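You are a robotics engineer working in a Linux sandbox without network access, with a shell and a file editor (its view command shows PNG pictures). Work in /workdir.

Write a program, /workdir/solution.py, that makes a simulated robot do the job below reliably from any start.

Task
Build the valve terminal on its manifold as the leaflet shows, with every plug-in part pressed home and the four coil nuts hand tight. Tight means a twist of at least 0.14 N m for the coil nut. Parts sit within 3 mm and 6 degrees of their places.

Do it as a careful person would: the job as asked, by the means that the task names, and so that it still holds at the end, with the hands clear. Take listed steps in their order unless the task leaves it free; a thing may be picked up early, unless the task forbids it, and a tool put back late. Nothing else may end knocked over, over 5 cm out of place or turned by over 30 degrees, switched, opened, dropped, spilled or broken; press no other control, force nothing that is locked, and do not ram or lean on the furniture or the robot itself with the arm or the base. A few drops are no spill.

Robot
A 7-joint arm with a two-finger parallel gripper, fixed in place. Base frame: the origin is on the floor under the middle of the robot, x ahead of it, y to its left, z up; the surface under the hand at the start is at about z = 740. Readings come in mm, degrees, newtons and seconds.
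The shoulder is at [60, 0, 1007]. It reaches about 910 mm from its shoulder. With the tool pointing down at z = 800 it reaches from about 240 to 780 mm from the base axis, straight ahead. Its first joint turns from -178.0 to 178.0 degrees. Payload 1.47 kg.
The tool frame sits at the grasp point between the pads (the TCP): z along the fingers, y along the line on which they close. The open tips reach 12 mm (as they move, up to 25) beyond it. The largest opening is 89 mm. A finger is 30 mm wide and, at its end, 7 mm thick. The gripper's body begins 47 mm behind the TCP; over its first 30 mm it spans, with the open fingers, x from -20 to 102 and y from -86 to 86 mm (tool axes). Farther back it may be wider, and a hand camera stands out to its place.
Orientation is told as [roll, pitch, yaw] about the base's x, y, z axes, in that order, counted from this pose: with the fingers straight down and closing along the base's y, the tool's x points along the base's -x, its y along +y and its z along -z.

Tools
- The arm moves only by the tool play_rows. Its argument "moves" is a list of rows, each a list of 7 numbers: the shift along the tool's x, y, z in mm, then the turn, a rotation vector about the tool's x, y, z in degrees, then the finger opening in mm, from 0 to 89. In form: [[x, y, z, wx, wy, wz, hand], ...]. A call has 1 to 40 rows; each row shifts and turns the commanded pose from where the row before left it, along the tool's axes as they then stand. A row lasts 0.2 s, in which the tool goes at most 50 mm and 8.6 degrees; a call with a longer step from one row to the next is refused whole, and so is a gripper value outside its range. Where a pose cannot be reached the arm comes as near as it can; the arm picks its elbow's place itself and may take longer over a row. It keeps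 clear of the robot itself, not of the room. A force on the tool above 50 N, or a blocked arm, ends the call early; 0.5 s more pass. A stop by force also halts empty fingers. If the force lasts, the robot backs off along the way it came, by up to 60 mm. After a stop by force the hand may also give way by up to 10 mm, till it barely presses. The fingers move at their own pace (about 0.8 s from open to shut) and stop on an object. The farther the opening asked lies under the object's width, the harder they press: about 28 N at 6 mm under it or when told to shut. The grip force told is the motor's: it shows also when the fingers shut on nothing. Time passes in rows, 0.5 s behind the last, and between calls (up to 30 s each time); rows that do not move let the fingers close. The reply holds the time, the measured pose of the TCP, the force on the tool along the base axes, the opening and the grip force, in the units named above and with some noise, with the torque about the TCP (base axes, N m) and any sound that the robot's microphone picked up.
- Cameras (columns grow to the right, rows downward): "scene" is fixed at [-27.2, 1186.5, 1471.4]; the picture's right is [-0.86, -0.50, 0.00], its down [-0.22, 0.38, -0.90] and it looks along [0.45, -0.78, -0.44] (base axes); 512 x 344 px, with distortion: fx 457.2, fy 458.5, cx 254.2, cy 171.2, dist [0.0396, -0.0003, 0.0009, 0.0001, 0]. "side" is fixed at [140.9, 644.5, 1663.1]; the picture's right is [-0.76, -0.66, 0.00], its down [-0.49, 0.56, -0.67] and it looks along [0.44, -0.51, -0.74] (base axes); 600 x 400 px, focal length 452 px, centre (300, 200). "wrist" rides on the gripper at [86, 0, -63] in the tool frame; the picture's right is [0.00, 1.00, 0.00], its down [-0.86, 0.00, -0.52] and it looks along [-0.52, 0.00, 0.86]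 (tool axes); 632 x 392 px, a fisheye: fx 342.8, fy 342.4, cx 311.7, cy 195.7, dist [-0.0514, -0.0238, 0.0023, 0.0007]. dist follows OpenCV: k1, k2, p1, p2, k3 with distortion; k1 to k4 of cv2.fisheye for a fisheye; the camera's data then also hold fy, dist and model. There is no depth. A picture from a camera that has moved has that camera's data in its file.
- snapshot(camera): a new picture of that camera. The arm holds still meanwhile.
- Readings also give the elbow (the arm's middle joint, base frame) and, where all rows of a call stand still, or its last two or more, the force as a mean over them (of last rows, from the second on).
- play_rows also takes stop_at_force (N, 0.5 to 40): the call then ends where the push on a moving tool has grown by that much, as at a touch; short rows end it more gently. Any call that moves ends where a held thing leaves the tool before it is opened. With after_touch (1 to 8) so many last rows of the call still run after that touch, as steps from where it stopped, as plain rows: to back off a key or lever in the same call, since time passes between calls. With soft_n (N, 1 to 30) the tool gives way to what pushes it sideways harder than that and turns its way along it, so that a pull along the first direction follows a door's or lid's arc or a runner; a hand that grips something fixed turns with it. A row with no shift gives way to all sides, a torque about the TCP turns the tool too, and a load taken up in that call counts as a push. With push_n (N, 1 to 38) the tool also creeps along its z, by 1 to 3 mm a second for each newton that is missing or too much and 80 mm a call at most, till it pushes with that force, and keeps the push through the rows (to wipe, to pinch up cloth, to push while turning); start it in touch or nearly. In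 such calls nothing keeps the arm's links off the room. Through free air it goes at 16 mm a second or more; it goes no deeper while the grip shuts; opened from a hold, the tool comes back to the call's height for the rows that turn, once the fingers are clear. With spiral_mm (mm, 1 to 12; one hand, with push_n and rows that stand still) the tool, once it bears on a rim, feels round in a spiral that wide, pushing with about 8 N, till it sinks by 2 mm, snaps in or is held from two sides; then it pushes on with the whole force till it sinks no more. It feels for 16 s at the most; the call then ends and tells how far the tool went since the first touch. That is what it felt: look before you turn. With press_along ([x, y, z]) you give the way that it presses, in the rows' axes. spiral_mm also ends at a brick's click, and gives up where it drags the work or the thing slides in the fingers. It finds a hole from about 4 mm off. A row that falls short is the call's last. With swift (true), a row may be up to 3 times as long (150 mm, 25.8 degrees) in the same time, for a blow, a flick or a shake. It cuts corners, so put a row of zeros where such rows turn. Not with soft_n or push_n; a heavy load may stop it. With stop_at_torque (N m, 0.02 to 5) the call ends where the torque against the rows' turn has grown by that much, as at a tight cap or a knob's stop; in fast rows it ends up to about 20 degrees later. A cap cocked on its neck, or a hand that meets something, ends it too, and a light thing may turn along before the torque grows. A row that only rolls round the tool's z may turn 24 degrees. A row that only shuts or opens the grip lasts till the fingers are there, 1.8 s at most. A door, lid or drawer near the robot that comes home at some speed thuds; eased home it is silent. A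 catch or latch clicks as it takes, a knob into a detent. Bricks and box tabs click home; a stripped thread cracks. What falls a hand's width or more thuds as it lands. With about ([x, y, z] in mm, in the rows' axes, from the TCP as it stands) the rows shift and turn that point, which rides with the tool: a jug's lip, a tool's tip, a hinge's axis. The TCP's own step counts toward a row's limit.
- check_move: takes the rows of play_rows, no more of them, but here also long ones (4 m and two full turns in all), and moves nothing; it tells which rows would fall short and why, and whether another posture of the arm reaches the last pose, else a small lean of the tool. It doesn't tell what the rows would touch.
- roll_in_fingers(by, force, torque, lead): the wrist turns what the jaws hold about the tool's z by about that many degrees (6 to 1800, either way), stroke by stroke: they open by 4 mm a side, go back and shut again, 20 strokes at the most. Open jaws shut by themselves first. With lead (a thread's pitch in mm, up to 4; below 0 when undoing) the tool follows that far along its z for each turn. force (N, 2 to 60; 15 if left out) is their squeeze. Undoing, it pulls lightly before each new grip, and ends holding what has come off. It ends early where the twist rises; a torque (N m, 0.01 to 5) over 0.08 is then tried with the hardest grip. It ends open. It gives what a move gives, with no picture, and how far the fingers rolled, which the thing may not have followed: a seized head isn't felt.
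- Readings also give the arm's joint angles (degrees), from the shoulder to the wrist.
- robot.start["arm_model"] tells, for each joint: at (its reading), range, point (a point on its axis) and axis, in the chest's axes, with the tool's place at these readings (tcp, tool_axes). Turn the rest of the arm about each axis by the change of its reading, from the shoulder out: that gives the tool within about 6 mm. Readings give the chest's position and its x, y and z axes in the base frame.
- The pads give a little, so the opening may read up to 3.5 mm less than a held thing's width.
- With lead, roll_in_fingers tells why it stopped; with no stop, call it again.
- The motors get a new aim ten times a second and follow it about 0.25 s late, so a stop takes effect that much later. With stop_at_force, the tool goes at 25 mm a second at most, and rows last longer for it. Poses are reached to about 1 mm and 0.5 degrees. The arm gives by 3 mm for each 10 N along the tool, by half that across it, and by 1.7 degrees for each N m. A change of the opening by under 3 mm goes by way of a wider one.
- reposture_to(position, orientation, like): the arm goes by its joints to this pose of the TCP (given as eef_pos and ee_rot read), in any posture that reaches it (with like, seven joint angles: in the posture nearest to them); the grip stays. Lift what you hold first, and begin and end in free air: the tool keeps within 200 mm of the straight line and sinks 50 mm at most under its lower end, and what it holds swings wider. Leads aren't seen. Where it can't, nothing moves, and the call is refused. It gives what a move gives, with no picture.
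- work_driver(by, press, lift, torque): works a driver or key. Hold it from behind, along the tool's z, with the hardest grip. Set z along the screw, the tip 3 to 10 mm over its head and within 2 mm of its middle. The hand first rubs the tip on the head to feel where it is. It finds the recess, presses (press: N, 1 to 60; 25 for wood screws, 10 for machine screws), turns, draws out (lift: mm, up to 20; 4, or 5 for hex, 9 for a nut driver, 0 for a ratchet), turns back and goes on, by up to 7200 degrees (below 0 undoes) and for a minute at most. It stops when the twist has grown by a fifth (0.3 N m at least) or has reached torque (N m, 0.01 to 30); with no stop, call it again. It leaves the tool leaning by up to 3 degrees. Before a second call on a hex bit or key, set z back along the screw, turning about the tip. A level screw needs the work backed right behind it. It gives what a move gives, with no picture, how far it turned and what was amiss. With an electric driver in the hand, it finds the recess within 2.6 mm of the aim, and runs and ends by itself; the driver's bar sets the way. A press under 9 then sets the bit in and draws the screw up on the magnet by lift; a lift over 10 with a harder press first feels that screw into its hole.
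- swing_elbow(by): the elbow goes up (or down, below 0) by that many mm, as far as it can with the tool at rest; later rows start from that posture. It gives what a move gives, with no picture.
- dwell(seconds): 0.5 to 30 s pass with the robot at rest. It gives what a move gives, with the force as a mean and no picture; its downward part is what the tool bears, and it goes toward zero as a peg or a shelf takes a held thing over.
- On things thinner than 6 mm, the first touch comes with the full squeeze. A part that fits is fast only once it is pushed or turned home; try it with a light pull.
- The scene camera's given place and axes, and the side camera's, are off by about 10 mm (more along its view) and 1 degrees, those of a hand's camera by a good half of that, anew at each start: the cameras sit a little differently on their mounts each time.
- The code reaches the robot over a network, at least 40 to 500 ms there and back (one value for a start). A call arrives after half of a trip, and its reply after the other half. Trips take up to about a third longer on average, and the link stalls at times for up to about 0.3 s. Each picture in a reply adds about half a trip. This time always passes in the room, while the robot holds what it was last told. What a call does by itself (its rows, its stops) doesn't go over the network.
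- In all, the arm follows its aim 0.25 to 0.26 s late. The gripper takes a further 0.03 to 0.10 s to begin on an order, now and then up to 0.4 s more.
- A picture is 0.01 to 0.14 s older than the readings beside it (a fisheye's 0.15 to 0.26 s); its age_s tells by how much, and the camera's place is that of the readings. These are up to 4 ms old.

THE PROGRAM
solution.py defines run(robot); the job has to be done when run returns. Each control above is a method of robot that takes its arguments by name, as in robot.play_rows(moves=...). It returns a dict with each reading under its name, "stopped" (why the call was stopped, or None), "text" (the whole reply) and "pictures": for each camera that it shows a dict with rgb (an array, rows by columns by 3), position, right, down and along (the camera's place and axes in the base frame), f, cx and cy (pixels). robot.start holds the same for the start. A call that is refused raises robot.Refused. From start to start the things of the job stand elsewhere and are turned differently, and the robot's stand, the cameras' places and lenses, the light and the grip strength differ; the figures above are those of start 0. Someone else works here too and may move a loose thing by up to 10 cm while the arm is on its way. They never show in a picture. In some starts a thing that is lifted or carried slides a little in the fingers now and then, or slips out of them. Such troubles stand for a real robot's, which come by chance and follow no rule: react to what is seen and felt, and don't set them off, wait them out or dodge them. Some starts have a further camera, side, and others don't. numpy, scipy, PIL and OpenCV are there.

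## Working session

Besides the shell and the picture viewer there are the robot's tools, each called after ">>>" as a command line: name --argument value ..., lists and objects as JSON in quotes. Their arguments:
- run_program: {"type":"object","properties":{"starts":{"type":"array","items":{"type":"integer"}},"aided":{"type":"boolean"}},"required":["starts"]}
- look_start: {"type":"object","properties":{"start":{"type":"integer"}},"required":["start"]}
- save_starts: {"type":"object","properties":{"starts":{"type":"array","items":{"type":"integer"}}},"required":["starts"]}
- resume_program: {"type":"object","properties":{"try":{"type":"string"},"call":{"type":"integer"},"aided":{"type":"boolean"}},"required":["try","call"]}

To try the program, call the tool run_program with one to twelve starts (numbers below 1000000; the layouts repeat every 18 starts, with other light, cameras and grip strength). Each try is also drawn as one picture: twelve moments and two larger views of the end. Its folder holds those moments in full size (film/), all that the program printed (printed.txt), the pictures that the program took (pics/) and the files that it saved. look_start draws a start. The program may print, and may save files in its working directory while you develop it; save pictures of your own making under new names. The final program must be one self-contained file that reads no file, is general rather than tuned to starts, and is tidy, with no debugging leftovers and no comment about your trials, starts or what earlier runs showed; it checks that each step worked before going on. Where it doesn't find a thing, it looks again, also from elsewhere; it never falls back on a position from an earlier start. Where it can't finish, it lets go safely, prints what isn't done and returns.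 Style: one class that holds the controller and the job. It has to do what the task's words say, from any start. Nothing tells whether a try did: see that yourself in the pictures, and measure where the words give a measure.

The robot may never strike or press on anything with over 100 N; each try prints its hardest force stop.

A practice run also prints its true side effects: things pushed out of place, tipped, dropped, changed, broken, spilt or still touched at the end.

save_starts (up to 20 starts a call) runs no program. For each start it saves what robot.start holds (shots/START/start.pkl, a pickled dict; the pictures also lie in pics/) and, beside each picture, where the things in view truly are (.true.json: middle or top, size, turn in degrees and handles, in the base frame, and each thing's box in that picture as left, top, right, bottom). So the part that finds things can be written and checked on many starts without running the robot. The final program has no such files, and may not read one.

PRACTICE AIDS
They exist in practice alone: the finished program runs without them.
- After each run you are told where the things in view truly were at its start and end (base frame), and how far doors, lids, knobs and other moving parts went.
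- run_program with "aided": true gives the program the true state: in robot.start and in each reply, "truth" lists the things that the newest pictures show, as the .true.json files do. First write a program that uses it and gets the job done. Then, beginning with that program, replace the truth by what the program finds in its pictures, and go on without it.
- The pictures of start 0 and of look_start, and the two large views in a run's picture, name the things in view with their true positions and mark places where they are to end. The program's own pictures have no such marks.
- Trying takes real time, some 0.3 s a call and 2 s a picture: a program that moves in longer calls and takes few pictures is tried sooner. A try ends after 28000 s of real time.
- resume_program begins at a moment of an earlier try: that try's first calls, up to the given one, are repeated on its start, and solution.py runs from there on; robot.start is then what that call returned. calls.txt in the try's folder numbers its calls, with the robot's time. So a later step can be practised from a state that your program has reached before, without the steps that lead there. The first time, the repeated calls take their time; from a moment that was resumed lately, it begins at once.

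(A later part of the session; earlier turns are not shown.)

>>> run_program --starts '[4,6,7,8,11,13,14,15,16,9,2,3]' --aided true

```text
start 4: the program ran to its end; ended at 1802 s after 799 calls; force stops 0; side effects: none; picture: runs/016_start4/film.png
truly, at the start (base frame, mm): solenoid coil middle [466.0, -289.0, 756.0], turned -9.0 degrees; solenoid coil middle [616.0, -502.0, 757.0], turned 91.0 degrees; solenoid coil middle [685.0, -279.0, 753.0], turned -49.0 degrees; solenoid coil middle [524.0, -495.0, 757.0], turned 80.0 degrees; air valve middle [676.0, -219.0, 768.0], turned 115.0 degrees; coil nut middle [450.0, -747.0, 746.0], turned 48.0 degrees; air valve middle [581.0, 174.0, 772.0], turned -5.0 degrees; coil nut middle [629.0, -380.0, 746.0], turned 1.0 degrees; air valve middle [548.0, 305.0, 768.0], turned -56.0 degrees; coil nut middle [480.0, -343.0, 752.0], turned 112.0 degrees; air valve middle [578.0, 46.0, 772.0], turned 77.0 degrees; coil nut middle [578.0, -636.0, 750.0], turned -63.0 degrees; blanking plate middle [781.0, 51.0, 750.0], turned 140.0 degrees; bus module middle [652.0, -76.0, 766.0], turned 63.0 degrees; silencer middle [631.0, -450.0, 768.0], turned 140.0 degrees; silencer middle [374.0, -429.0, 764.0], turned 142.0 degrees
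truly, at the end (base frame, mm): solenoid coil middle [553.0, -309.0, 809.0], turned -91.0 degrees; solenoid coil middle [553.0, -262.0, 809.0], turned -90.0 degrees; solenoid coil middle [553.0, -171.0, 809.0], turned -92.0 degrees; solenoid coil middle [554.0, -124.0, 809.0], turned -90.0 degrees; air valve middle [534.0, -124.0, 802.0], turned -90.0 degrees; coil nut middle [549.0, -308.0, 828.0], turned 17.0 degrees; air valve middle [534.0, -170.0, 802.0], turned -91.0 degrees; coil nut middle [549.0, -124.0, 828.0], turned 106.0 degrees; air valve middle [534.0, -262.0, 802.0], turned -90.0 degrees; coil nut middle [549.0, -171.0, 828.0], turned -136.0 degrees; air valve middle [534.0, -308.0, 802.0], turned -91.0 degrees; coil nut middle [549.0, -262.0, 828.0], turned 92.0 degrees; blanking plate middle [534.0, -216.0, 784.0], turned -90.0 degrees; bus module middle [534.0, -75.0, 800.0], turned -90.0 degrees; silencer middle [512.0, -351.0, 786.0], turned -139.0 degrees; silencer middle [556.0, -351.0, 786.0], turned -130.0 degrees
bus module: it is not where it was
bus module: it slipped out of the fingers
nut: it slipped out of the fingers
time 1802 cpu 50 MB 287 pics 104

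start 6: the program ran to its end; ended at 1505 s after 829 calls; force stops 0; side effects: none; picture: runs/016_start6/film.png
truly, at the start (base frame, mm): solenoid coil middle [625.0, -134.0, 753.0], turned -176.0 degrees; solenoid coil middle [410.0, -178.0, 753.0], turned 42.0 degrees; solenoid coil middle [617.0, -300.0, 757.0], turned 73.0 degrees; solenoid coil middle [783.0, -278.0, 753.0], turned 154.0 degrees; air valve middle [412.0, 144.0, 768.0], turned 153.0 degrees; coil nut middle [319.0, -324.0, 746.0], turned 32.0 degrees; air valve middle [653.0, 44.0, 768.0], turned -138.0 degrees; coil nut middle [694.0, -124.0, 746.0], turned -3.0 degrees; air valve middle [773.0, 407.0, 768.0], turned -98.0 degrees; coil nut middle [373.0, -373.0, 746.0], turned 2.0 degrees; air valve middle [652.0, 134.0, 768.0], turned 25.0 degrees; coil nut middle [508.0, -217.0, 750.0], turned -30.0 degrees; blanking plate middle [385.0, -19.0, 750.0], turned 63.0 degrees; bus module middle [780.0, 331.0, 766.0], turned -135.0 degrees; silencer middle [667.0, -215.0, 768.0], turned 180.0 degrees; silencer middle [391.0, -112.0, 764.0], turned -12.0 degrees
truly, at the end (base frame, mm): solenoid coil middle [554.0, 127.0, 809.0], turned -88.0 degrees; solenoid coil middle [553.0, 80.0, 809.0], turned -90.0 degrees; solenoid coil middle [553.0, -13.0, 809.0], turned -91.0 degrees; solenoid coil middle [553.0, -58.0, 809.0], turned -91.0 degrees; air valve middle [534.0, 126.0, 802.0], turned -89.0 degrees; coil nut middle [549.0, -12.0, 828.0], turned 71.0 degrees; air valve middle [534.0, 80.0, 802.0], turned -90.0 degrees; coil nut middle [549.0, 126.0, 828.0], turned -74.0 degrees; air valve middle [534.0, -12.0, 802.0], turned -91.0 degrees; coil nut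 middle [549.0, 80.0, 828.0], turned 67.0 degrees; air valve middle [534.0, -58.0, 802.0], turned -91.0 degrees; coil nut middle [549.0, -58.0, 828.0], turned 25.0 degrees; blanking plate middle [534.0, 34.0, 784.0], turned -90.0 degrees; bus module middle [534.0, 175.0, 800.0], turned -90.0 degrees; silencer middle [512.0, -101.0, 786.0], turned -135.0 degrees; silencer middle [556.0, -101.0, 786.0], turned 73.0 degrees
bus module: it slipped out of the fingers
nut: it slipped out of the fingers
time 1505 cpu 48 MB 287 pics 94

start 7: the program ran to its end; ended at 1584 s after 832 calls; force stops 0; side effects: none; picture: runs/016_start7/film.png
truly, at the start (base frame, mm): solenoid coil middle [729.0, -196.0, 753.0], turned -166.0 degrees; solenoid coil middle [413.0, -314.0, 753.0], turned -150.0 degrees; solenoid coil middle [498.0, -226.0, 757.0], turned -130.0 degrees; solenoid coil middle [663.0, -126.0, 753.0], turned 45.0 degrees; air valve middle [631.0, 139.0, 768.0], turned -43.0 degrees; coil nut middle [677.0, 10.0, 746.0], turned 59.0 degrees; air valve middle [663.0, 466.0, 772.0], turned 120.0 degrees; coil nut middle [568.0, -237.0, 750.0], turned 121.0 degrees; air valve middle [611.0, 586.0, 768.0], turned 57.0 degrees; coil nut middle [326.0, -230.0, 746.0], turned -3.0 degrees; air valve middle [633.0, 220.0, 768.0], turned -13.0 degrees; coil nut middle [492.0, -365.0, 750.0], turned 170.0 degrees; blanking plate middle [332.0, 188.0, 750.0], turned 88.0 degrees; bus module middle [532.0, 548.0, 766.0], turned -13.0 degrees; silencer middle [821.0, -250.0, 764.0], turned 6.0 degrees; silencer middle [568.0, -167.0, 768.0], turned 179.0 degrees
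truly, at the end (base frame, mm): solenoid coil middle [553.0, -9.0, 809.0], turned -91.0 degrees; solenoid coil middle [554.0, 175.0, 809.0], turned -91.0 degrees; solenoid coil middle [554.0, 129.0, 809.0], turned -91.0 degrees; solenoid coil middle [553.0, 38.0, 809.0], turned -91.0 degrees; air valve middle [534.0, 176.0, 802.0], turned -91.0 degrees; coil nut middle [549.0, 176.0, 828.0], turned -13.0 degrees; air valve middle [534.0, 130.0, 802.0], turned -90.0 degrees; coil nut middle [549.0, 130.0, 828.0], turned -174.0 degrees; air valve middle [534.0, 38.0, 802.0], turned -90.0 degrees; coil nut middle [549.0, 38.0, 828.0], turned 55.0 degrees; air valve middle [534.0, -8.0, 802.0], turned -91.0 degrees; coil nut middle [549.0, -9.0, 828.0], turned -87.0 degrees; blanking plate middle [534.0, 84.0, 784.0], turned -90.0 degrees; bus module middle [534.0, 225.0, 800.0], turned -90.0 degrees; silencer middle [512.0, -51.0, 786.0], turned 41.0 degrees; silencer middle [556.0, -51.0, 786.0], turned 45.0 degrees
coil: the fingers did not close on it
nut: the fingers did not close on it
time 1584 cpu 48 MB 287 pics 92

start 8: the program ran to its end; ended at 1451 s after 859 calls; force stops 0; side effects: none; picture: runs/016_start8/film.png
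truly, at the start (base frame, mm): solenoid coil middle [439.0, 18.0, 753.0], turned 110.0 degrees; solenoid coil middle [551.0, -447.0, 753.0], turned -161.0 degrees; solenoid coil middle [473.0, -132.0, 756.0], turned 179.0 degrees; solenoid coil middle [671.0, -48.0, 753.0], turned -32.0 degrees; air valve middle [578.0, 384.0, 772.0], turned 58.0 degrees; coil nut middle [385.0, -37.0, 746.0], turned -64.0 degrees; air valve middle [609.0, 597.0, 768.0], turned -55.0 degrees; coil nut middle [389.0, -365.0, 746.0], turned -141.0 degrees; air valve middle [709.0, 73.0, 768.0], turned -69.0 degrees; coil nut middle [693.0, -412.0, 746.0], turned -81.0 degrees; air valve middle [591.0, 469.0, 772.0], turned 33.0 degrees; coil nut middle [621.0, -98.0, 746.0], turned -87.0 degrees; blanking plate middle [619.0, 261.0, 750.0], turned -69.0 degrees; bus module middle [382.0, 384.0, 766.0], turned -93.0 degrees; silencer middle [836.0, -166.0, 764.0], turned -86.0 degrees; silencer middle [672.0, 7.0, 764.0], turned 28.0 degrees
truly, at the end (base frame, mm): solenoid coil middle [553.0, 37.0, 809.0], turned -90.0 degrees; solenoid coil middle [554.0, 175.0, 809.0], turned -90.0 degrees; solenoid coil middle [554.0, -9.0, 809.0], turned -91.0 degrees; solenoid coil middle [553.0, 129.0, 809.0], turned -91.0 degrees; air valve middle [534.0, 176.0, 802.0], turned -91.0 degrees; coil nut middle [549.0, 38.0, 828.0], turned -33.0 degrees; air valve middle [534.0, 130.0, 802.0], turned -91.0 degrees; coil nut middle [549.0, 130.0, 828.0], turned 104.0 degrees; air valve middle [534.0, 38.0, 802.0], turned -90.0 degrees; coil nut middle [549.0, -8.0, 828.0], turned 135.0 degrees; air valve middle [534.0, -8.0, 802.0], turned -91.0 degrees; coil nut middle [549.0, 176.0,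 828.0], turned -127.0 degrees; blanking plate middle [534.0, 84.0, 784.0], turned -90.0 degrees; bus module middle [534.0, 225.0, 800.0], turned -90.0 degrees; silencer middle [512.0, -51.0, 786.0], turned -44.0 degrees; silencer middle [556.0, -51.0, 786.0], turned 134.0 degrees
silencer: it did not go in
time 1451 cpu 49 MB 288 pics 98

start 11: the program ran to its end; ended at 1448 s after 776 calls; force stops 0; side effects: none; picture: runs/016_start11/film.png
truly, at the start (base frame, mm): solenoid coil middle [378.0, -404.0, 753.0], turned -57.0 degrees; solenoid coil middle [763.0, -423.0, 753.0], turned 5.0 degrees; solenoid coil middle [375.0, -606.0, 753.0], turned -155.0 degrees; solenoid coil middle [541.0, -552.0, 757.0], turned -88.0 degrees; air valve middle [374.0, 83.0, 768.0], turned -130.0 degrees; coil nut middle [633.0, -148.0, 746.0], turned 97.0 degrees; air valve middle [527.0, 239.0, 772.0], turned -174.0 degrees; coil nut middle [686.0, -147.0, 746.0], turned 65.0 degrees; air valve middle [508.0, 120.0, 772.0], turned -61.0 degrees; coil nut middle [433.0, -307.0, 746.0], turned -90.0 degrees; air valve middle [610.0, 268.0, 772.0], turned -116.0 degrees; coil nut middle [430.0, -626.0, 746.0], turned -33.0 degrees; blanking plate middle [725.0, 187.0, 750.0], turned 170.0 degrees; bus module middle [379.0, 174.0, 766.0], turned 0.0 degrees; silencer middle [668.0, -263.0, 764.0], turned 128.0 degrees; silencer middle [488.0, -250.0, 770.0], turned 24.0 degrees
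truly, at the end (base frame, mm): solenoid coil middle [554.0, -70.0, 809.0], turned -90.0 degrees; solenoid coil middle [553.0, -208.0, 809.0], turned -91.0 degrees; solenoid coil middle [553.0, -24.0, 809.0], turned -89.0 degrees; solenoid coil middle [553.0, -163.0, 809.0], turned -91.0 degrees; air valve middle [534.0, -24.0, 802.0], turned -89.0 degrees; coil nut middle [549.0, -24.0, 828.0], turned -8.0 degrees; air valve middle [534.0, -70.0, 802.0], turned -90.0 degrees; coil nut middle [549.0, -70.0, 828.0], turned 165.0 degrees; air valve middle [534.0, -162.0, 802.0], turned -91.0 degrees; coil nut middle [549.0, -162.0, 828.0], turned -79.0 degrees; air valve middle [534.0, -208.0, 802.0], turned -90.0 degrees; coil nut middle [549.0, -208.0, 828.0], turned -31.0 degrees; blanking plate middle [534.0, -116.0, 784.0], turned -90.0 degrees; bus module middle [534.0, 25.0, 800.0], turned -90.0 degrees; silencer middle [556.0, -251.0, 786.0], turned -72.0 degrees; silencer middle [512.0, -251.0, 786.0], turned 165.0 degrees
time 1448 cpu 42 MB 287 pics 80

start 13: the program ran to its end; ended at 1416 s after 734 calls; force stops 0; side effects: none; picture: runs/016_start13/film.png
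truly, at the start (base frame, mm): solenoid coil middle [502.0, -297.0, 757.0], turned -38.0 degrees; solenoid coil middle [521.0, -433.0, 753.0], turned 141.0 degrees; solenoid coil middle [635.0, 45.0, 753.0], turned -165.0 degrees; solenoid coil middle [516.0, -360.0, 757.0], turned -153.0 degrees; air valve middle [661.0, 338.0, 772.0], turned 45.0 degrees; coil nut middle [417.0, 5.0, 746.0], turned -140.0 degrees; air valve middle [674.0, 251.0, 768.0], turned -141.0 degrees; coil nut middle [605.0, -40.0, 746.0], turned 62.0 degrees; air valve middle [457.0, 175.0, 771.0], turned 65.0 degrees; coil nut middle [751.0, -210.0, 746.0], turned 160.0 degrees; air valve middle [381.0, 240.0, 768.0], turned -118.0 degrees; coil nut middle [630.0, -217.0, 750.0], turned -8.0 degrees; blanking plate middle [543.0, 616.0, 750.0], turned -169.0 degrees; bus module middle [664.0, 167.0, 766.0], turned 89.0 degrees; silencer middle [517.0, -151.0, 768.0], turned -28.0 degrees; silencer middle [695.0, -16.0, 764.0], turned 16.0 degrees
truly, at the end (base frame, mm): solenoid coil middle [554.0, 129.0, 809.0], turned -90.0 degrees; solenoid coil middle [553.0, 37.0, 809.0], turned -91.0 degrees; solenoid coil middle [553.0, -9.0, 809.0], turned -90.0 degrees; solenoid coil middle [554.0, 176.0, 809.0], turned -91.0 degrees; air valve middle [534.0, 176.0, 802.0], turned -91.0 degrees; coil nut middle [549.0, 130.0, 828.0], turned 58.0 degrees; air valve middle [534.0, 130.0, 802.0], turned -91.0 degrees; coil nut middle [549.0, 176.0, 828.0], turned 52.0 degrees; air valve middle [534.0, 38.0, 802.0], turned -91.0 degrees; coil nut middle [549.0, -8.0, 828.0], turned 149.0 degrees; air valve middle [534.0, -8.0, 802.0], turned -90.0 degrees; coil nut middle [549.0, 38.0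, 828.0], turned -39.0 degrees; blanking plate middle [534.0, 84.0, 784.0], turned -90.0 degrees; bus module middle [534.0, 225.0, 800.0], turned -90.0 degrees; silencer middle [556.0, -51.0, 786.0], turned 3.0 degrees; silencer middle [512.0, -51.0, 786.0], turned -147.0 degrees
coil: the fingers did not close on it
time 1416 cpu 45 MB 288 pics 85

start 14: the program ran to its end; ended at 2707 s after 1525 calls; force stops 0; side effects: none; picture: runs/016_start14/film.png
truly, at the start (base frame, mm): solenoid coil middle [772.0, -279.0, 753.0], turned 121.0 degrees; solenoid coil middle [722.0, 7.0, 753.0], turned 16.0 degrees; solenoid coil middle [606.0, -237.0, 757.0], turned -35.0 degrees; solenoid coil middle [556.0, -353.0, 757.0], turned -78.0 degrees; air valve middle [665.0, 151.0, 768.0], turned 103.0 degrees; coil nut middle [674.0, -49.0, 746.0], turned -174.0 degrees; air valve middle [388.0, 385.0, 768.0], turned 26.0 degrees; coil nut middle [389.0, -311.0, 746.0], turned -5.0 degrees; air valve middle [735.0, 200.0, 768.0], turned 164.0 degrees; coil nut middle [649.0, -336.0, 750.0], turned 159.0 degrees; air valve middle [454.0, 462.0, 768.0], turned -65.0 degrees; coil nut middle [843.0, -220.0, 746.0], turned -130.0 degrees; blanking plate middle [703.0, 467.0, 754.0], turned -37.0 degrees; bus module middle [559.0, 329.0, 770.0], turned -173.0 degrees; silencer middle [513.0, -416.0, 764.0], turned 128.0 degrees; silencer middle [663.0, 33.0, 764.0], turned -46.0 degrees
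truly, at the end (base frame, mm): solenoid coil middle [603.0, -8.0, 809.0], turned -90.0 degrees; solenoid coil middle [603.0, 38.0, 809.0], turned -90.0 degrees; solenoid coil middle [427.0, 131.0, 775.0], turned 14.0 degrees; solenoid coil middle [603.0, 175.0, 809.0], turned -90.0 degrees; air valve middle [584.0, 176.0, 802.0], turned -90.0 degrees; coil nut middle [599.0, 176.0, 828.0], turned 154.0 degrees; air valve middle [431.0, 113.0, 768.0], turned 14.0 degrees; coil nut middle [389.0, -311.0, 746.0], turned -5.0 degrees; air valve middle [584.0, 38.0, 802.0], turned -90.0 degrees; coil nut middle [428.0, 127.0, 801.0], turned -29.0 degrees; air valve middle [584.0, -8.0, 802.0], turned -90.0 degrees; coil nut middle [843.0, -220.0, 746.0], turned -130.0 degrees; blanking plate middle [584.0, 84.0, 784.0], turned -90.0 degrees; bus module middle [584.0, 225.0, 800.0], turned -90.0 degrees; silencer middle [513.0, -416.0, 764.0], turned 128.0 degrees; silencer middle [663.0, 33.0, 764.0], turned -46.0 degrees
blue valve: it touched something too soon
nut: it touched something too soon
green valve: the fingers did not close on it
green valve: the fingers did not close on it
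green valve: the fingers did not close on it
green valve: the fingers did not close on it
green valve: the fingers did not close on it
green valve: the fingers did not close on it
green valve: it was not found
green valve: it was not found
green valve: it was not found
green valve: it was not found
green valve: it was not found
green valve: it was not found
green valve: it was not found
green valve: it was not found
green valve: it was not found
green valve: it was not found
green valve: it was not found
green valve: it was not found
green valve: it was not found
green valve: it was not found
green valve: it was not found
green valve: it was not found
green valve: it was not found
Stopped, as the green valve could not be built in. Not done: green valve, coil, nut, nut, nut, silencer, silencer, gauge.
time 2707 cpu 321 MB 376 pics 392

start 15: the program ran to its end; ended at 2398 s after 1357 calls; force stops 0; side effects: none; picture: runs/016_start15/film.png
truly, at the start (base frame, mm): solenoid coil middle [437.0, -239.0, 753.0], turned -145.0 degrees; solenoid coil middle [645.0, -417.0, 753.0], turned 66.0 degrees; solenoid coil middle [570.0, -427.0, 753.0], turned -25.0 degrees; solenoid coil middle [720.0, -287.0, 753.0], turned 75.0 degrees; air valve middle [380.0, 148.0, 768.0], turned -91.0 degrees; coil nut middle [571.0, -234.0, 750.0], turned 50.0 degrees; air valve middle [521.0, 354.0, 772.0], turned -7.0 degrees; coil nut middle [747.0, -240.0, 746.0], turned -15.0 degrees; air valve middle [373.0, 386.0, 768.0], turned -87.0 degrees; coil nut middle [370.0, -438.0, 746.0], turned 50.0 degrees; air valve middle [626.0, 160.0, 768.0], turned 143.0 degrees; coil nut middle [677.0, 68.0, 746.0], turned 49.0 degrees; blanking plate middle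 [610.0, 562.0, 750.0], turned -57.0 degrees; bus module middle [781.0, 375.0, 766.0], turned 3.0 degrees; silencer middle [309.0, -68.0, 764.0], turned 124.0 degrees; silencer middle [625.0, 96.0, 764.0], turned 120.0 degrees
truly, at the end (base frame, mm): solenoid coil middle [553.0, 129.0, 809.0], turned -90.0 degrees; solenoid coil middle [553.0, 37.0, 809.0], turned -90.0 degrees; solenoid coil middle [375.0, 238.0, 775.0], turned 31.0 degrees; solenoid coil middle [553.0, -8.0, 809.0], turned -90.0 degrees; air valve middle [385.0, 221.0, 768.0], turned 31.0 degrees; coil nut middle [377.0, 234.0, 801.0], turned 103.0 degrees; air valve middle [534.0, 130.0, 802.0], turned -90.0 degrees; coil nut middle [747.0, -240.0, 746.0], turned -15.0 degrees; air valve middle [534.0, 38.0, 802.0], turned -90.0 degrees; coil nut middle [370.0, -438.0, 746.0], turned 50.0 degrees; air valve middle [534.0, -8.0, 802.0], turned -90.0 degrees; coil nut middle [677.0, 68.0, 746.0], turned 49.0 degrees; blanking plate middle [534.0, 84.0, 784.0], turned -91.0 degrees; bus module middle [534.0, 225.0, 800.0], turned -90.0 degrees; silencer middle [309.0, -68.0, 764.0], turned 124.0 degrees; silencer middle [625.0, 96.0, 764.0], turned 120.0 degrees
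nut: it touched something too soon
nut: the arm met something on its way
blue valve: the fingers did not close on it
blue valve: the fingers did not close on it
blue valve: the fingers did not close on it
blue valve: the fingers did not close on it
blue valve: it was not found
blue valve: it was not found
blue valve: it was not found
blue valve: it was not found
blue valve: it was not found
blue valve: it was not found
blue valve: it was not found
blue valve: it was not found
blue valve: it was not found
blue valve: it was not found
blue valve: it was not found
blue valve: it was not found
blue valve: it was not found
blue valve: it was not found
blue valve: it was not found
blue valve: it was not found
blue valve: it was not found
blue valve: it was not found
blue valve: it was not found
Stopped, as the blue valve could not be built in. Not done: blue valve, coil, nut, nut, nut, nut, silencer, silencer, gauge.
time 2398 cpu 290 MB 375 pics 364

start 16: the program ran to its end; ended at 2590 s after 1619 calls; force stops 0; side effects: none; picture: runs/016_start16/film.png
truly, at the start (base frame, mm): solenoid coil middle [780.0, -179.0, 753.0], turned 105.0 degrees; solenoid coil middle [609.0, -456.0, 753.0], turned -65.0 degrees; solenoid coil middle [378.0, 34.0, 753.0], turned 70.0 degrees; solenoid coil middle [629.0, -51.0, 753.0], turned 138.0 degrees; air valve middle [291.0, 292.0, 768.0], turned 57.0 degrees; coil nut middle [454.0, 4.0, 746.0], turned -146.0 degrees; air valve middle [543.0, 594.0, 768.0], turned -37.0 degrees; coil nut middle [496.0, -201.0, 750.0], turned 66.0 degrees; air valve middle [626.0, 223.0, 768.0], turned -138.0 degrees; coil nut middle [409.0, -355.0, 746.0], turned 44.0 degrees; air valve middle [509.0, 462.0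, 772.0], turned 179.0 degrees; coil nut middle [550.0, -332.0, 750.0], turned -38.0 degrees; blanking plate middle [638.0, 117.0, 750.0], turned 169.0 degrees; bus module middle [621.0, 470.0, 770.0], turned 20.0 degrees; silencer middle [695.0, 169.0, 764.0], turned -137.0 degrees; silencer middle [716.0, -27.0, 764.0], turned -23.0 degrees
truly, at the end (base frame, mm): solenoid coil middle [385.0, -235.0, 775.0], turned 103.0 degrees; solenoid coil middle [554.0, 38.0, 809.0], turned -90.0 degrees; solenoid coil middle [553.0, 130.0, 809.0], turned -90.0 degrees; solenoid coil middle [553.0, 175.0, 809.0], turned -91.0 degrees; air valve middle [534.0, 176.0, 802.0], turned -91.0 degrees; coil nut middle [389.0, -234.0, 801.0], turned 77.0 degrees; air valve middle [534.0, 130.0, 802.0], turned -90.0 degrees; coil nut middle [549.0, 38.0, 828.0], turned 41.0 degrees; air valve middle [534.0, 38.0, 802.0], turned -90.0 degrees; coil nut middle [549.0, 176.0, 828.0], turned 122.0 degrees; air valve middle [404.0, -231.0, 768.0], turned 103.0 degrees; coil nut middle [549.0, 130.0, 828.0], turned -164.0 degrees; blanking plate middle [534.0, 84.0, 784.0], turned -90.0 degrees; bus module middle [534.0, 225.0, 800.0], turned -90.0 degrees; silencer middle [695.0, 169.0, 764.0], turned -137.0 degrees; silencer middle [716.0, -27.0, 764.0], turned -23.0 degrees
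coil: the fingers did not close on it
nut: it touched something too soon
red valve: the fingers did not close on it
red valve: the fingers did not close on it
red valve: the fingers did not close on it
red valve: the fingers did not close on it
red valve: the fingers did not close on it
red valve: the fingers did not close on it
red valve: it was not found
red valve: it was not found
red valve: it was not found
red valve: it was not found
red valve: it was not found
red valve: it was not found
red valve: it was not found
red valve: it was not found
red valve: it was not found
red valve: it was not found
red valve: it was not found
red valve: it was not found
red valve: it was not found
red valve: it was not found
red valve: it was not found
red valve: it was not found
red valve: it was not found
Stopped, as the red valve could not be built in. Not done: red valve, coil, nut, silencer, silencer, gauge.
time 2590 cpu 321 MB 362 pics 384

start 9: the program ran to its end; ended at 1604 s after 818 calls; force stops 0; side effects: none; picture: runs/016_start9/film.png
truly, at the start (base frame, mm): solenoid coil middle [645.0, -18.0, 753.0], turned -167.0 degrees; solenoid coil middle [788.0, -406.0, 753.0], turned -96.0 degrees; solenoid coil middle [585.0, -490.0, 753.0], turned -157.0 degrees; solenoid coil middle [393.0, -198.0, 753.0], turned -17.0 degrees; air valve middle [406.0, 395.0, 768.0], turned -78.0 degrees; coil nut middle [761.0, -267.0, 746.0], turned -131.0 degrees; air valve middle [816.0, 339.0, 768.0], turned -176.0 degrees; coil nut middle [701.0, -117.0, 746.0], turned -70.0 degrees; air valve middle [774.0, 474.0, 768.0], turned 159.0 degrees; coil nut middle [444.0, -285.0, 746.0], turned -178.0 degrees; air valve middle [420.0, 242.0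, 768.0], turned 137.0 degrees; coil nut middle [586.0, -361.0, 750.0], turned -11.0 degrees; blanking plate middle [621.0, 194.0, 750.0], turned 161.0 degrees; bus module middle [460.0, 566.0, 766.0], turned -172.0 degrees; silencer middle [653.0, 33.0, 764.0], turned 100.0 degrees; silencer middle [425.0, -5.0, 764.0], turned 19.0 degrees
truly, at the end (base frame, mm): solenoid coil middle [553.0, 130.0, 809.0], turned -90.0 degrees; solenoid coil middle [553.0, -9.0, 809.0], turned -90.0 degrees; solenoid coil middle [554.0, 37.0, 809.0], turned -90.0 degrees; solenoid coil middle [553.0, 175.0, 809.0], turned -91.0 degrees; air valve middle [534.0, 176.0, 802.0], turned -91.0 degrees; coil nut middle [549.0, -8.0, 828.0], turned -148.0 degrees; air valve middle [534.0, 130.0, 802.0], turned -90.0 degrees; coil nut middle [549.0, 176.0, 828.0], turned -153.0 degrees; air valve middle [534.0, 38.0, 802.0], turned -90.0 degrees; coil nut middle [549.0, 130.0, 828.0], turned 156.0 degrees; air valve middle [534.0, -8.0, 802.0], turned -91.0 degrees; coil nut middle [549.0, 38.0, 828.0], turned -152.0 degrees; blanking plate middle [534.0, 84.0, 784.0], turned -90.0 degrees; bus module middle [534.0, 225.0, 800.0], turned -90.0 degrees; silencer middle [556.0, -51.0, 786.0], turned 43.0 degrees; silencer middle [512.0, -51.0, 786.0], turned 119.0 degrees
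blanking plate: the fingers did not close on it
time 1604 cpu 45 MB 287 pics 93

start 2: the program ran to its end; ended at 1761 s after 831 calls; force stops 0; side effects: none; picture: runs/016_start2/film.png
truly, at the start (base frame, mm): solenoid coil middle [335.0, -147.0, 753.0], turned 160.0 degrees; solenoid coil middle [409.0, -194.0, 753.0], turned 125.0 degrees; solenoid coil middle [512.0, -282.0, 757.0], turned 138.0 degrees; solenoid coil middle [783.0, -312.0, 753.0], turned -25.0 degrees; air valve middle [375.0, 182.0, 768.0], turned 132.0 degrees; coil nut middle [492.0, -341.0, 750.0], turned 174.0 degrees; air valve middle [655.0, 188.0, 768.0], turned -30.0 degrees; coil nut middle [612.0, -162.0, 746.0], turned 77.0 degrees; air valve middle [800.0, 414.0, 768.0], turned 114.0 degrees; coil nut middle [672.0, 27.0, 746.0], turned 56.0 degrees; air valve middle [476.0, 431.0, 772.0], turned 98.0 degrees; coil nut middle [421.0, -398.0, 746.0], turned -82.0 degrees; blanking plate middle [420.0, 81.0, 750.0], turned 167.0 degrees; bus module middle [785.0, 280.0, 766.0], turned 63.0 degrees; silencer middle [386.0, -350.0, 764.0], turned -6.0 degrees; silencer middle [445.0, 17.0, 764.0], turned -142.0 degrees
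truly, at the end (base frame, mm): solenoid coil middle [553.0, -13.0, 809.0], turned -92.0 degrees; solenoid coil middle [554.0, 126.0, 809.0], turned -90.0 degrees; solenoid coil middle [554.0, 80.0, 809.0], turned -90.0 degrees; solenoid coil middle [553.0, -59.0, 809.0], turned -91.0 degrees; air valve middle [534.0, 126.0, 802.0], turned -90.0 degrees; coil nut middle [549.0, -58.0, 828.0], turned 133.0 degrees; air valve middle [534.0, 80.0, 802.0], turned -90.0 degrees; coil nut middle [549.0, -12.0, 828.0], turned 89.0 degrees; air valve middle [534.0, -12.0, 802.0], turned -91.0 degrees; coil nut middle [549.0, 126.0, 828.0], turned -12.0 degrees; air valve middle [534.0, -58.0, 802.0], turned -91.0 degrees; coil nut middle [549.0, 80.0, 828.0], turned 163.0 degrees; blanking plate middle [534.0, 34.0, 784.0], turned -90.0 degrees; bus module middle [534.0, 175.0, 800.0], turned -90.0 degrees; silencer middle [556.0, -101.0, 786.0], turned 4.0 degrees; silencer middle [512.0, -101.0, 786.0], turned 47.0 degrees
coil: the fingers did not close on it
time 1761 cpu 45 MB 287 pics 89

start 3: the program ran to its end; ended at 1555 s after 885 calls; force stops 0; side effects: none; picture: runs/016_start3/film.png
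truly, at the start (base frame, mm): solenoid coil middle [674.0, -206.0, 753.0], turned 95.0 degrees; solenoid coil middle [604.0, -567.0, 753.0], turned 178.0 degrees; solenoid coil middle [417.0, -439.0, 753.0], turned -127.0 degrees; solenoid coil middle [328.0, -173.0, 753.0], turned 101.0 degrees; air valve middle [680.0, -98.0, 768.0], turned -30.0 degrees; coil nut middle [378.0, -37.0, 746.0], turned -35.0 degrees; air valve middle [727.0, 209.0, 768.0], turned -2.0 degrees; coil nut middle [742.0, -457.0, 746.0], turned 152.0 degrees; air valve middle [752.0, 397.0, 768.0], turned -135.0 degrees; coil nut middle [416.0, -554.0, 746.0], turned 28.0 degrees; air valve middle [482.0, 143.0, 774.0], turned -26.0 degrees; coil nut middle [722.0, -304.0, 746.0], turned -61.0 degrees; blanking plate middle [434.0, 353.0, 754.0], turned -158.0 degrees; bus module middle [646.0, 150.0, 766.0], turned -129.0 degrees; silencer middle [478.0, -317.0, 768.0], turned -152.0 degrees; silencer middle [495.0, -481.0, 768.0], turned -85.0 degrees
truly, at the end (base frame, mm): solenoid coil middle [553.0, 29.0, 809.0], turned -91.0 degrees; solenoid coil middle [553.0, -109.0, 809.0], turned -91.0 degrees; solenoid coil middle [553.0, 76.0, 809.0], turned -88.0 degrees; solenoid coil middle [554.0, -62.0, 809.0], turned -91.0 degrees; air valve middle [534.0, 76.0, 802.0], turned -89.0 degrees; coil nut middle [549.0, 30.0, 828.0], turned 159.0 degrees; air valve middle [534.0, 30.0, 802.0], turned -90.0 degrees; coil nut middle [549.0, -108.0, 828.0], turned 134.0 degrees; air valve middle [534.0, -62.0, 802.0], turned -90.0 degrees; coil nut middle [549.0, 76.0, 828.0], turned -100.0 degrees; air valve middle [534.0, -108.0, 802.0], turned -91.0 degrees; coil nut middle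 [549.0, -62.0, 828.0], turned -95.0 degrees; blanking plate middle [534.0, -16.0, 784.0], turned -90.0 degrees; bus module middle [534.0, 125.0, 800.0], turned -90.0 degrees; silencer middle [556.0, -151.0, 786.0], turned 90.0 degrees; silencer middle [512.0, -151.0, 786.0], turned -98.0 degrees
gauge: it slipped out of the fingers
gauge: it touched something too soon
time 1555 cpu 50 MB 284 pics 107
```

```bash
cd /workdir; for s in 14 15 16; do n=$(grep -n "!! build_in.*touched" runs/016_start$s/log.txt | tail -1 | cut -d: -f1); sed -n "$((n-11)),$((n))p" runs/016_start$s/log.txt | cut -c1-215; echo; done
```

```text
 514    911    . {'moves': 4} [649.5, -335.7, 789.8] [0.0, -0.3, -79.8] F [-0.5, 0.4, -0.8] J -40 55 18 -122 Tz -0.04 w 22.1 28.0  
 514    911   > bring_over 
 516    917    . {'moves': 21} [597.5, 131.2, 898.8] [-0.2, -0.4, 0.1] F [0.2, -0.13, -0.27] J -26 26 46 -152 Tz 0.01 w 22.1 27.8  
 516    917    > look_in_hand 
 517    917     picture 80
 517    917    < look_in_hand badly False met 0.69 moved [-0.1  0.  -0.1] pitch 0.1 new ERR [0.  0.1 0.3] yaw 0.0 tilt 0/0 old ERR [-0.1  0.1  0.3] yaw 0.0 tilt 0/0 cpu 0.1
 519    920    . {'moves': 7} [596.7, 130.6, 898.5] [-0.2, -0.4, 0.1] F [0.16, -0.46, -0.56] J -26 26 46 -152 Tz 0.02 w 22.1 28.0  
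 520    922    . {'moves': 2, 'stop_at_force': 3} [597.8, 130.5, 866.4] [-0.2, -0.4, 0.1] F [0.9, 0.1, 0.6] J -25 29 44 -150 Tz 0.01 w 22.1 28.1  
 521    923    . {'moves': 2, 'stop_at_force': 3} [597.8, 129.2, 860.7] [-0.2, -0.4, 0.1] F [-1.1, 0.7, -2.0] J -25 29 44 -150 Tz -0.03 w 21.4 28.5 STOP stopped in row 2: the force on the tool changed by as much as 
 522    924    . {'moves': 2} [596.4, 129.2, 906.0] [-0.2, -0.4, 0.1] F [1.0, 0.0, -2.0] J -26 25 46 -152 Tz 0.02 w 21.4 27.8  
 522    924    !! bring_over RuntimeError('it touched something too soon')
 522    924   !! build_in RuntimeError('it touched something too soon')

 358    621   > bring_over 
 360    630    . {'moves': 40} [600.0, 2.4, 893.2] [0.3, -0.1, -124.8] F [-1.1, 0.2, -1.6] J 42 24 -47 -69 Tz 0.02 w 21.9 25.8  
 361    637    . {'moves': 33} [550.5, 176.9, 897.3] [-0.2, -0.1, -0.2] F [-0.08, 0.14, -0.53] J 40 15 -22 -164 Tz -0.02 w 21.7 25.6  
 361    637    > look_in_hand 
 362    637     picture 58
 362    637    < look_in_hand badly False met 0.66 moved [-0.1  0.   0. ] pitch 0.2 new ERR [-0.2 -0.2 -0. ] yaw 0.0 tilt 0/0 old ERR [-0.3 -0.2  0. ] yaw 0.0 tilt 0/0 cpu 0.1
 364    640    . {'moves': 7} [550.9, 177.1, 897.5] [-0.2, -0.1, -0.2] F [0.18, -0.09, -0.12] J 40 15 -21 -164 Tz 0.04 w 21.7 26.0  
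 365    642    . {'moves': 2, 'stop_at_force': 3} [550.9, 177.2, 865.7] [-0.2, -0.2, -0.2] F [0.1, 0.6, -0.1] J 42 18 -23 -166 Tz -0.04 w 21.7 26.1  
 366    644    . {'moves': 2, 'stop_at_force': 3} [548.4, 175.8, 858.8] [-0.2, -0.1, -0.2] F [0.2, -0.9, 0.0] J 41 18 -23 -166 Tz 0.04 w 21.7 25.6 STOP stopped in row 2: the force on the tool changed by as much as w
 367    645    . {'moves': 2} [551.2, 174.0, 903.1] [-0.2, -0.1, -0.2] F [-0.5, 0.2, -0.9] J 41 14 -23 -165 Tz 0.0 w 21.7 26.0  {'heard': 'pop'}
 367    645    !! bring_over RuntimeError('it touched something too soon')
 367    645   !! build_in RuntimeError('it touched something too soon')

 605   1037   > bring_over 
 607   1040    . {'moves': 12} [538.6, -5.1, 898.0] [0.3, 0.4, -15.0] F [-0.3, 0.19, -0.53] J 0 6 0 -166 Tz 0.01 w 22.1 24.6  
 607   1040    > look_in_hand 
 608   1040     picture 73
 608   1040    < look_in_hand badly False met 0.61 moved [0.  0.  0.2] pitch 0.2 new ERR [-0.8  0.5 -0.1] yaw 0.0 tilt 0/0 old ERR [-0.7  0.4  0.1] yaw 0.0 tilt 0/0 cpu 0.1
 610   1042    . {'moves': 7} [538.1, -5.7, 898.6] [0.3, 0.4, -15.1] F [0.17, -0.09, -0.39] J 0 6 0 -166 Tz -0.02 w 22.1 25.1  
 611   1044    . {'moves': 2, 'stop_at_force': 3} [537.8, -7.0, 866.3] [0.3, 0.5, -15.1] F [-0.1, -0.3, 0.1] J -1 9 0 -166 Tz -0.03 w 22.1 24.7  
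 612   1045    . {'moves': 2, 'stop_at_force': 3} [540.2, -5.7, 859.1] [-0.2, 0.2, -15.1] F [-1.4, -2.5, -2.3] J 0 10 0 -165 Tz -0.02 w 21.7 25.0  
 613   1046    . {'moves': 2, 'stop_at_force': 3} [540.5, -5.2, 859.9] [0.1, -0.1, -14.6] F [0.3, -0.2, 1.1] J 0 10 0 -166 Tz -0.06 w 21.7 25.0 STOP stopped in row 2: the force on the tool changed by as much as was 
 614   1047    . {'moves': 2} [539.3, -5.9, 904.4] [0.0, 0.0, -14.7] F [0.0, -0.4, -1.6] J -1 6 0 -166 Tz -0.03 w 21.7 24.7  
 614   1047    !! bring_over RuntimeError('it touched something too soon')
 614   1047   !! build_in RuntimeError('it touched something too soon')
```

```bash
cd /workdir && for s in 7 13 16 9 2; do n=$(grep -n "!! build_in.*did not close" runs/016_start$s/log.txt | head -1 | cut -d: -f1); m=$(head -$n runs/016_start$s/log.txt | grep -n "< reachable" | tail -1 | cut -d: -f1); sed -n "${m},$((n))p" runs/016_start$s/log.txt | grep -E "reachable|< confirm|stop_at_force|w 0\.|< look_round|> look_round" | cut -c1-200; echo; done
```

```text
 268    458    < reachable_grasp coil [-121. -398.   13.] cost 0.6 lean 0 tilt 0 twist 162 w 24/42 hold [ 0.   0.  38.9] cpu 0.1
 270    464    < confirm True met 0.94 rate 44 moved [-0.3 -0.3 -0. ] ERR [-0.6  0.   0.7] yaw 0.1 tilt 0/0 cpu 0.1
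 276    474    . {'moves': 4, 'stop_at_force': 6} [412.8, -310.8, 778.3] [0.1, 0.1, 120.1] F [0.5, -0.1, -0.3] J -3 23 -38 1 Tz 0.02 w 41.6 0.1  
 277    476    . {'moves': 2} [412.8, -310.7, 778.4] [0.1, 0.2, 120.1] F [0.03, 0.01, -0.15] J -3 23 -38 1 Tz -0.02 w 0.2 15.7  
 279    480    > look_round [-121. -398.   13.]
 293    504    < look_round 11 missing {}  cpu 1.5

 230    398    < reachable_grasp coil [ -18. -444.   17.] cost 0.6 lean 0 tilt 0 twist 155 w 24/42 hold [ 0.   0.  38.9] cpu 0.1
 232    406    < confirm True met 0.78 rate 44 moved [-0.3  0.2 -0. ] ERR [-0.6 -0.1  0.5] yaw -0.3 tilt 0/0 cpu 0.1
 234    412    . {'moves': 4, 'stop_at_force': 6} [513.0, -355.7, 783.6] [-0.2, -0.1, 116.6] F [-1.0, -0.3, -0.7] J -16 36 -25 12 Tz -0.02 w 41.7 0.1  
 235    414    . {'moves': 2} [513.2, -355.8, 783.9] [-0.2, -0.1, 116.6] F [0.25, -0.02, -0.15] J -16 36 -25 12 Tz -0.02 w 0.0 20.3  
 237    417    > look_round [ -19. -444.   17.]
 251    441    < look_round 11 missing {}  cpu 1.8

 327    495    < reachable_grasp coil [ 246. -263.   13.] cost 1.6 lean 15 tilt 15 twist 29 w 24/42 hold [ 6.   0.  36.6] cpu 0.1
 329    502    < confirm True met 0.83 rate 46 moved [-0.2  0.1 -0. ] ERR [-0.4  0.3  0.5] yaw -0.4 tilt 0/0 cpu 0.1
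 333    509    . {'moves': 4, 'stop_at_force': 6} [777.8, -179.2, 775.1] [0.0, -15.1, 14.7] F [0.7, 0.4, -0.2] J -1 63 -28 130 Tz 0.01 w 41.7 0.0  
 334    510    . {'moves': 2} [777.7, -179.2, 775.4] [0.1, -15.1, 14.7] F [0.05, 0.25, -0.03] J -1 63 -28 130 Tz 0.0 w 0.0 18.8  
 336    512    > look_round [ 246. -263.   13.]
 350    531    < look_round 8 missing {}  cpu 1.2

  99    167    < reachable_grasp blanking plate [ 86. 110.  10.] cost 0.8 lean 0 tilt 0 twist 142 w 64/82 hold [ 0.   0.  24.9] cpu 0.1
 101    172    < confirm True met 0.99 rate 55 moved [ 0.   0.1 -0. ] ERR [-0.5 -0.1  0.3] yaw -0.2 tilt 0/0 cpu 0.1
 105    180    . {'moves': 4, 'stop_at_force': 6} [622.5, 193.4, 765.3] [0.1, 0.0, 160.9] F [-0.1, 0.1, -0.3] J 48 46 -36 18 Tz 0.02 w 82.0 0.1  
 106    182    . {'moves': 2} [622.4, 193.3, 765.5] [0.1, 0.0, 160.9] F [0.05, -0.01, -0.08] J 48 45 -36 18 Tz 0.02 w 0.1 19.0  
 108    185    > look_round [ 86. 110.  10.]
 122    210    < look_round 16 missing {}  cpu 1.2

 366    741    < reachable_grasp coil [ 248. -347.   13.] cost 4.7 lean 23 tilt 22 twist 179 w 37/55 hold [ 4.5  7.9 32. ] cpu 0.1
 368    747    < confirm True met 0.74 rate 52 moved [ 0.7  0.3 -0. ] ERR [ 0.3 -0.3  0.6] yaw -0.2 tilt 0/0 cpu 0.1
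 371    755    . {'moves': 3, 'stop_at_force': 6} [774.4, -310.3, 774.0] [0.2, 22.3, 154.8] F [0.4, 1.1, -0.1] J -20 63 -6 -1 Tz 0.05 w 54.7 0.0  
 372    757    . {'moves': 2} [774.4, -310.4, 774.3] [0.2, 22.3, 154.8] F [-0.09, 0.02, -0.07] J -20 63 -6 -1 Tz 0.0 w 0.0 22.5  
 374    760    > look_round [ 249. -346.   13.]
 388    788    < look_round 8 missing {}  cpu 1.3
```

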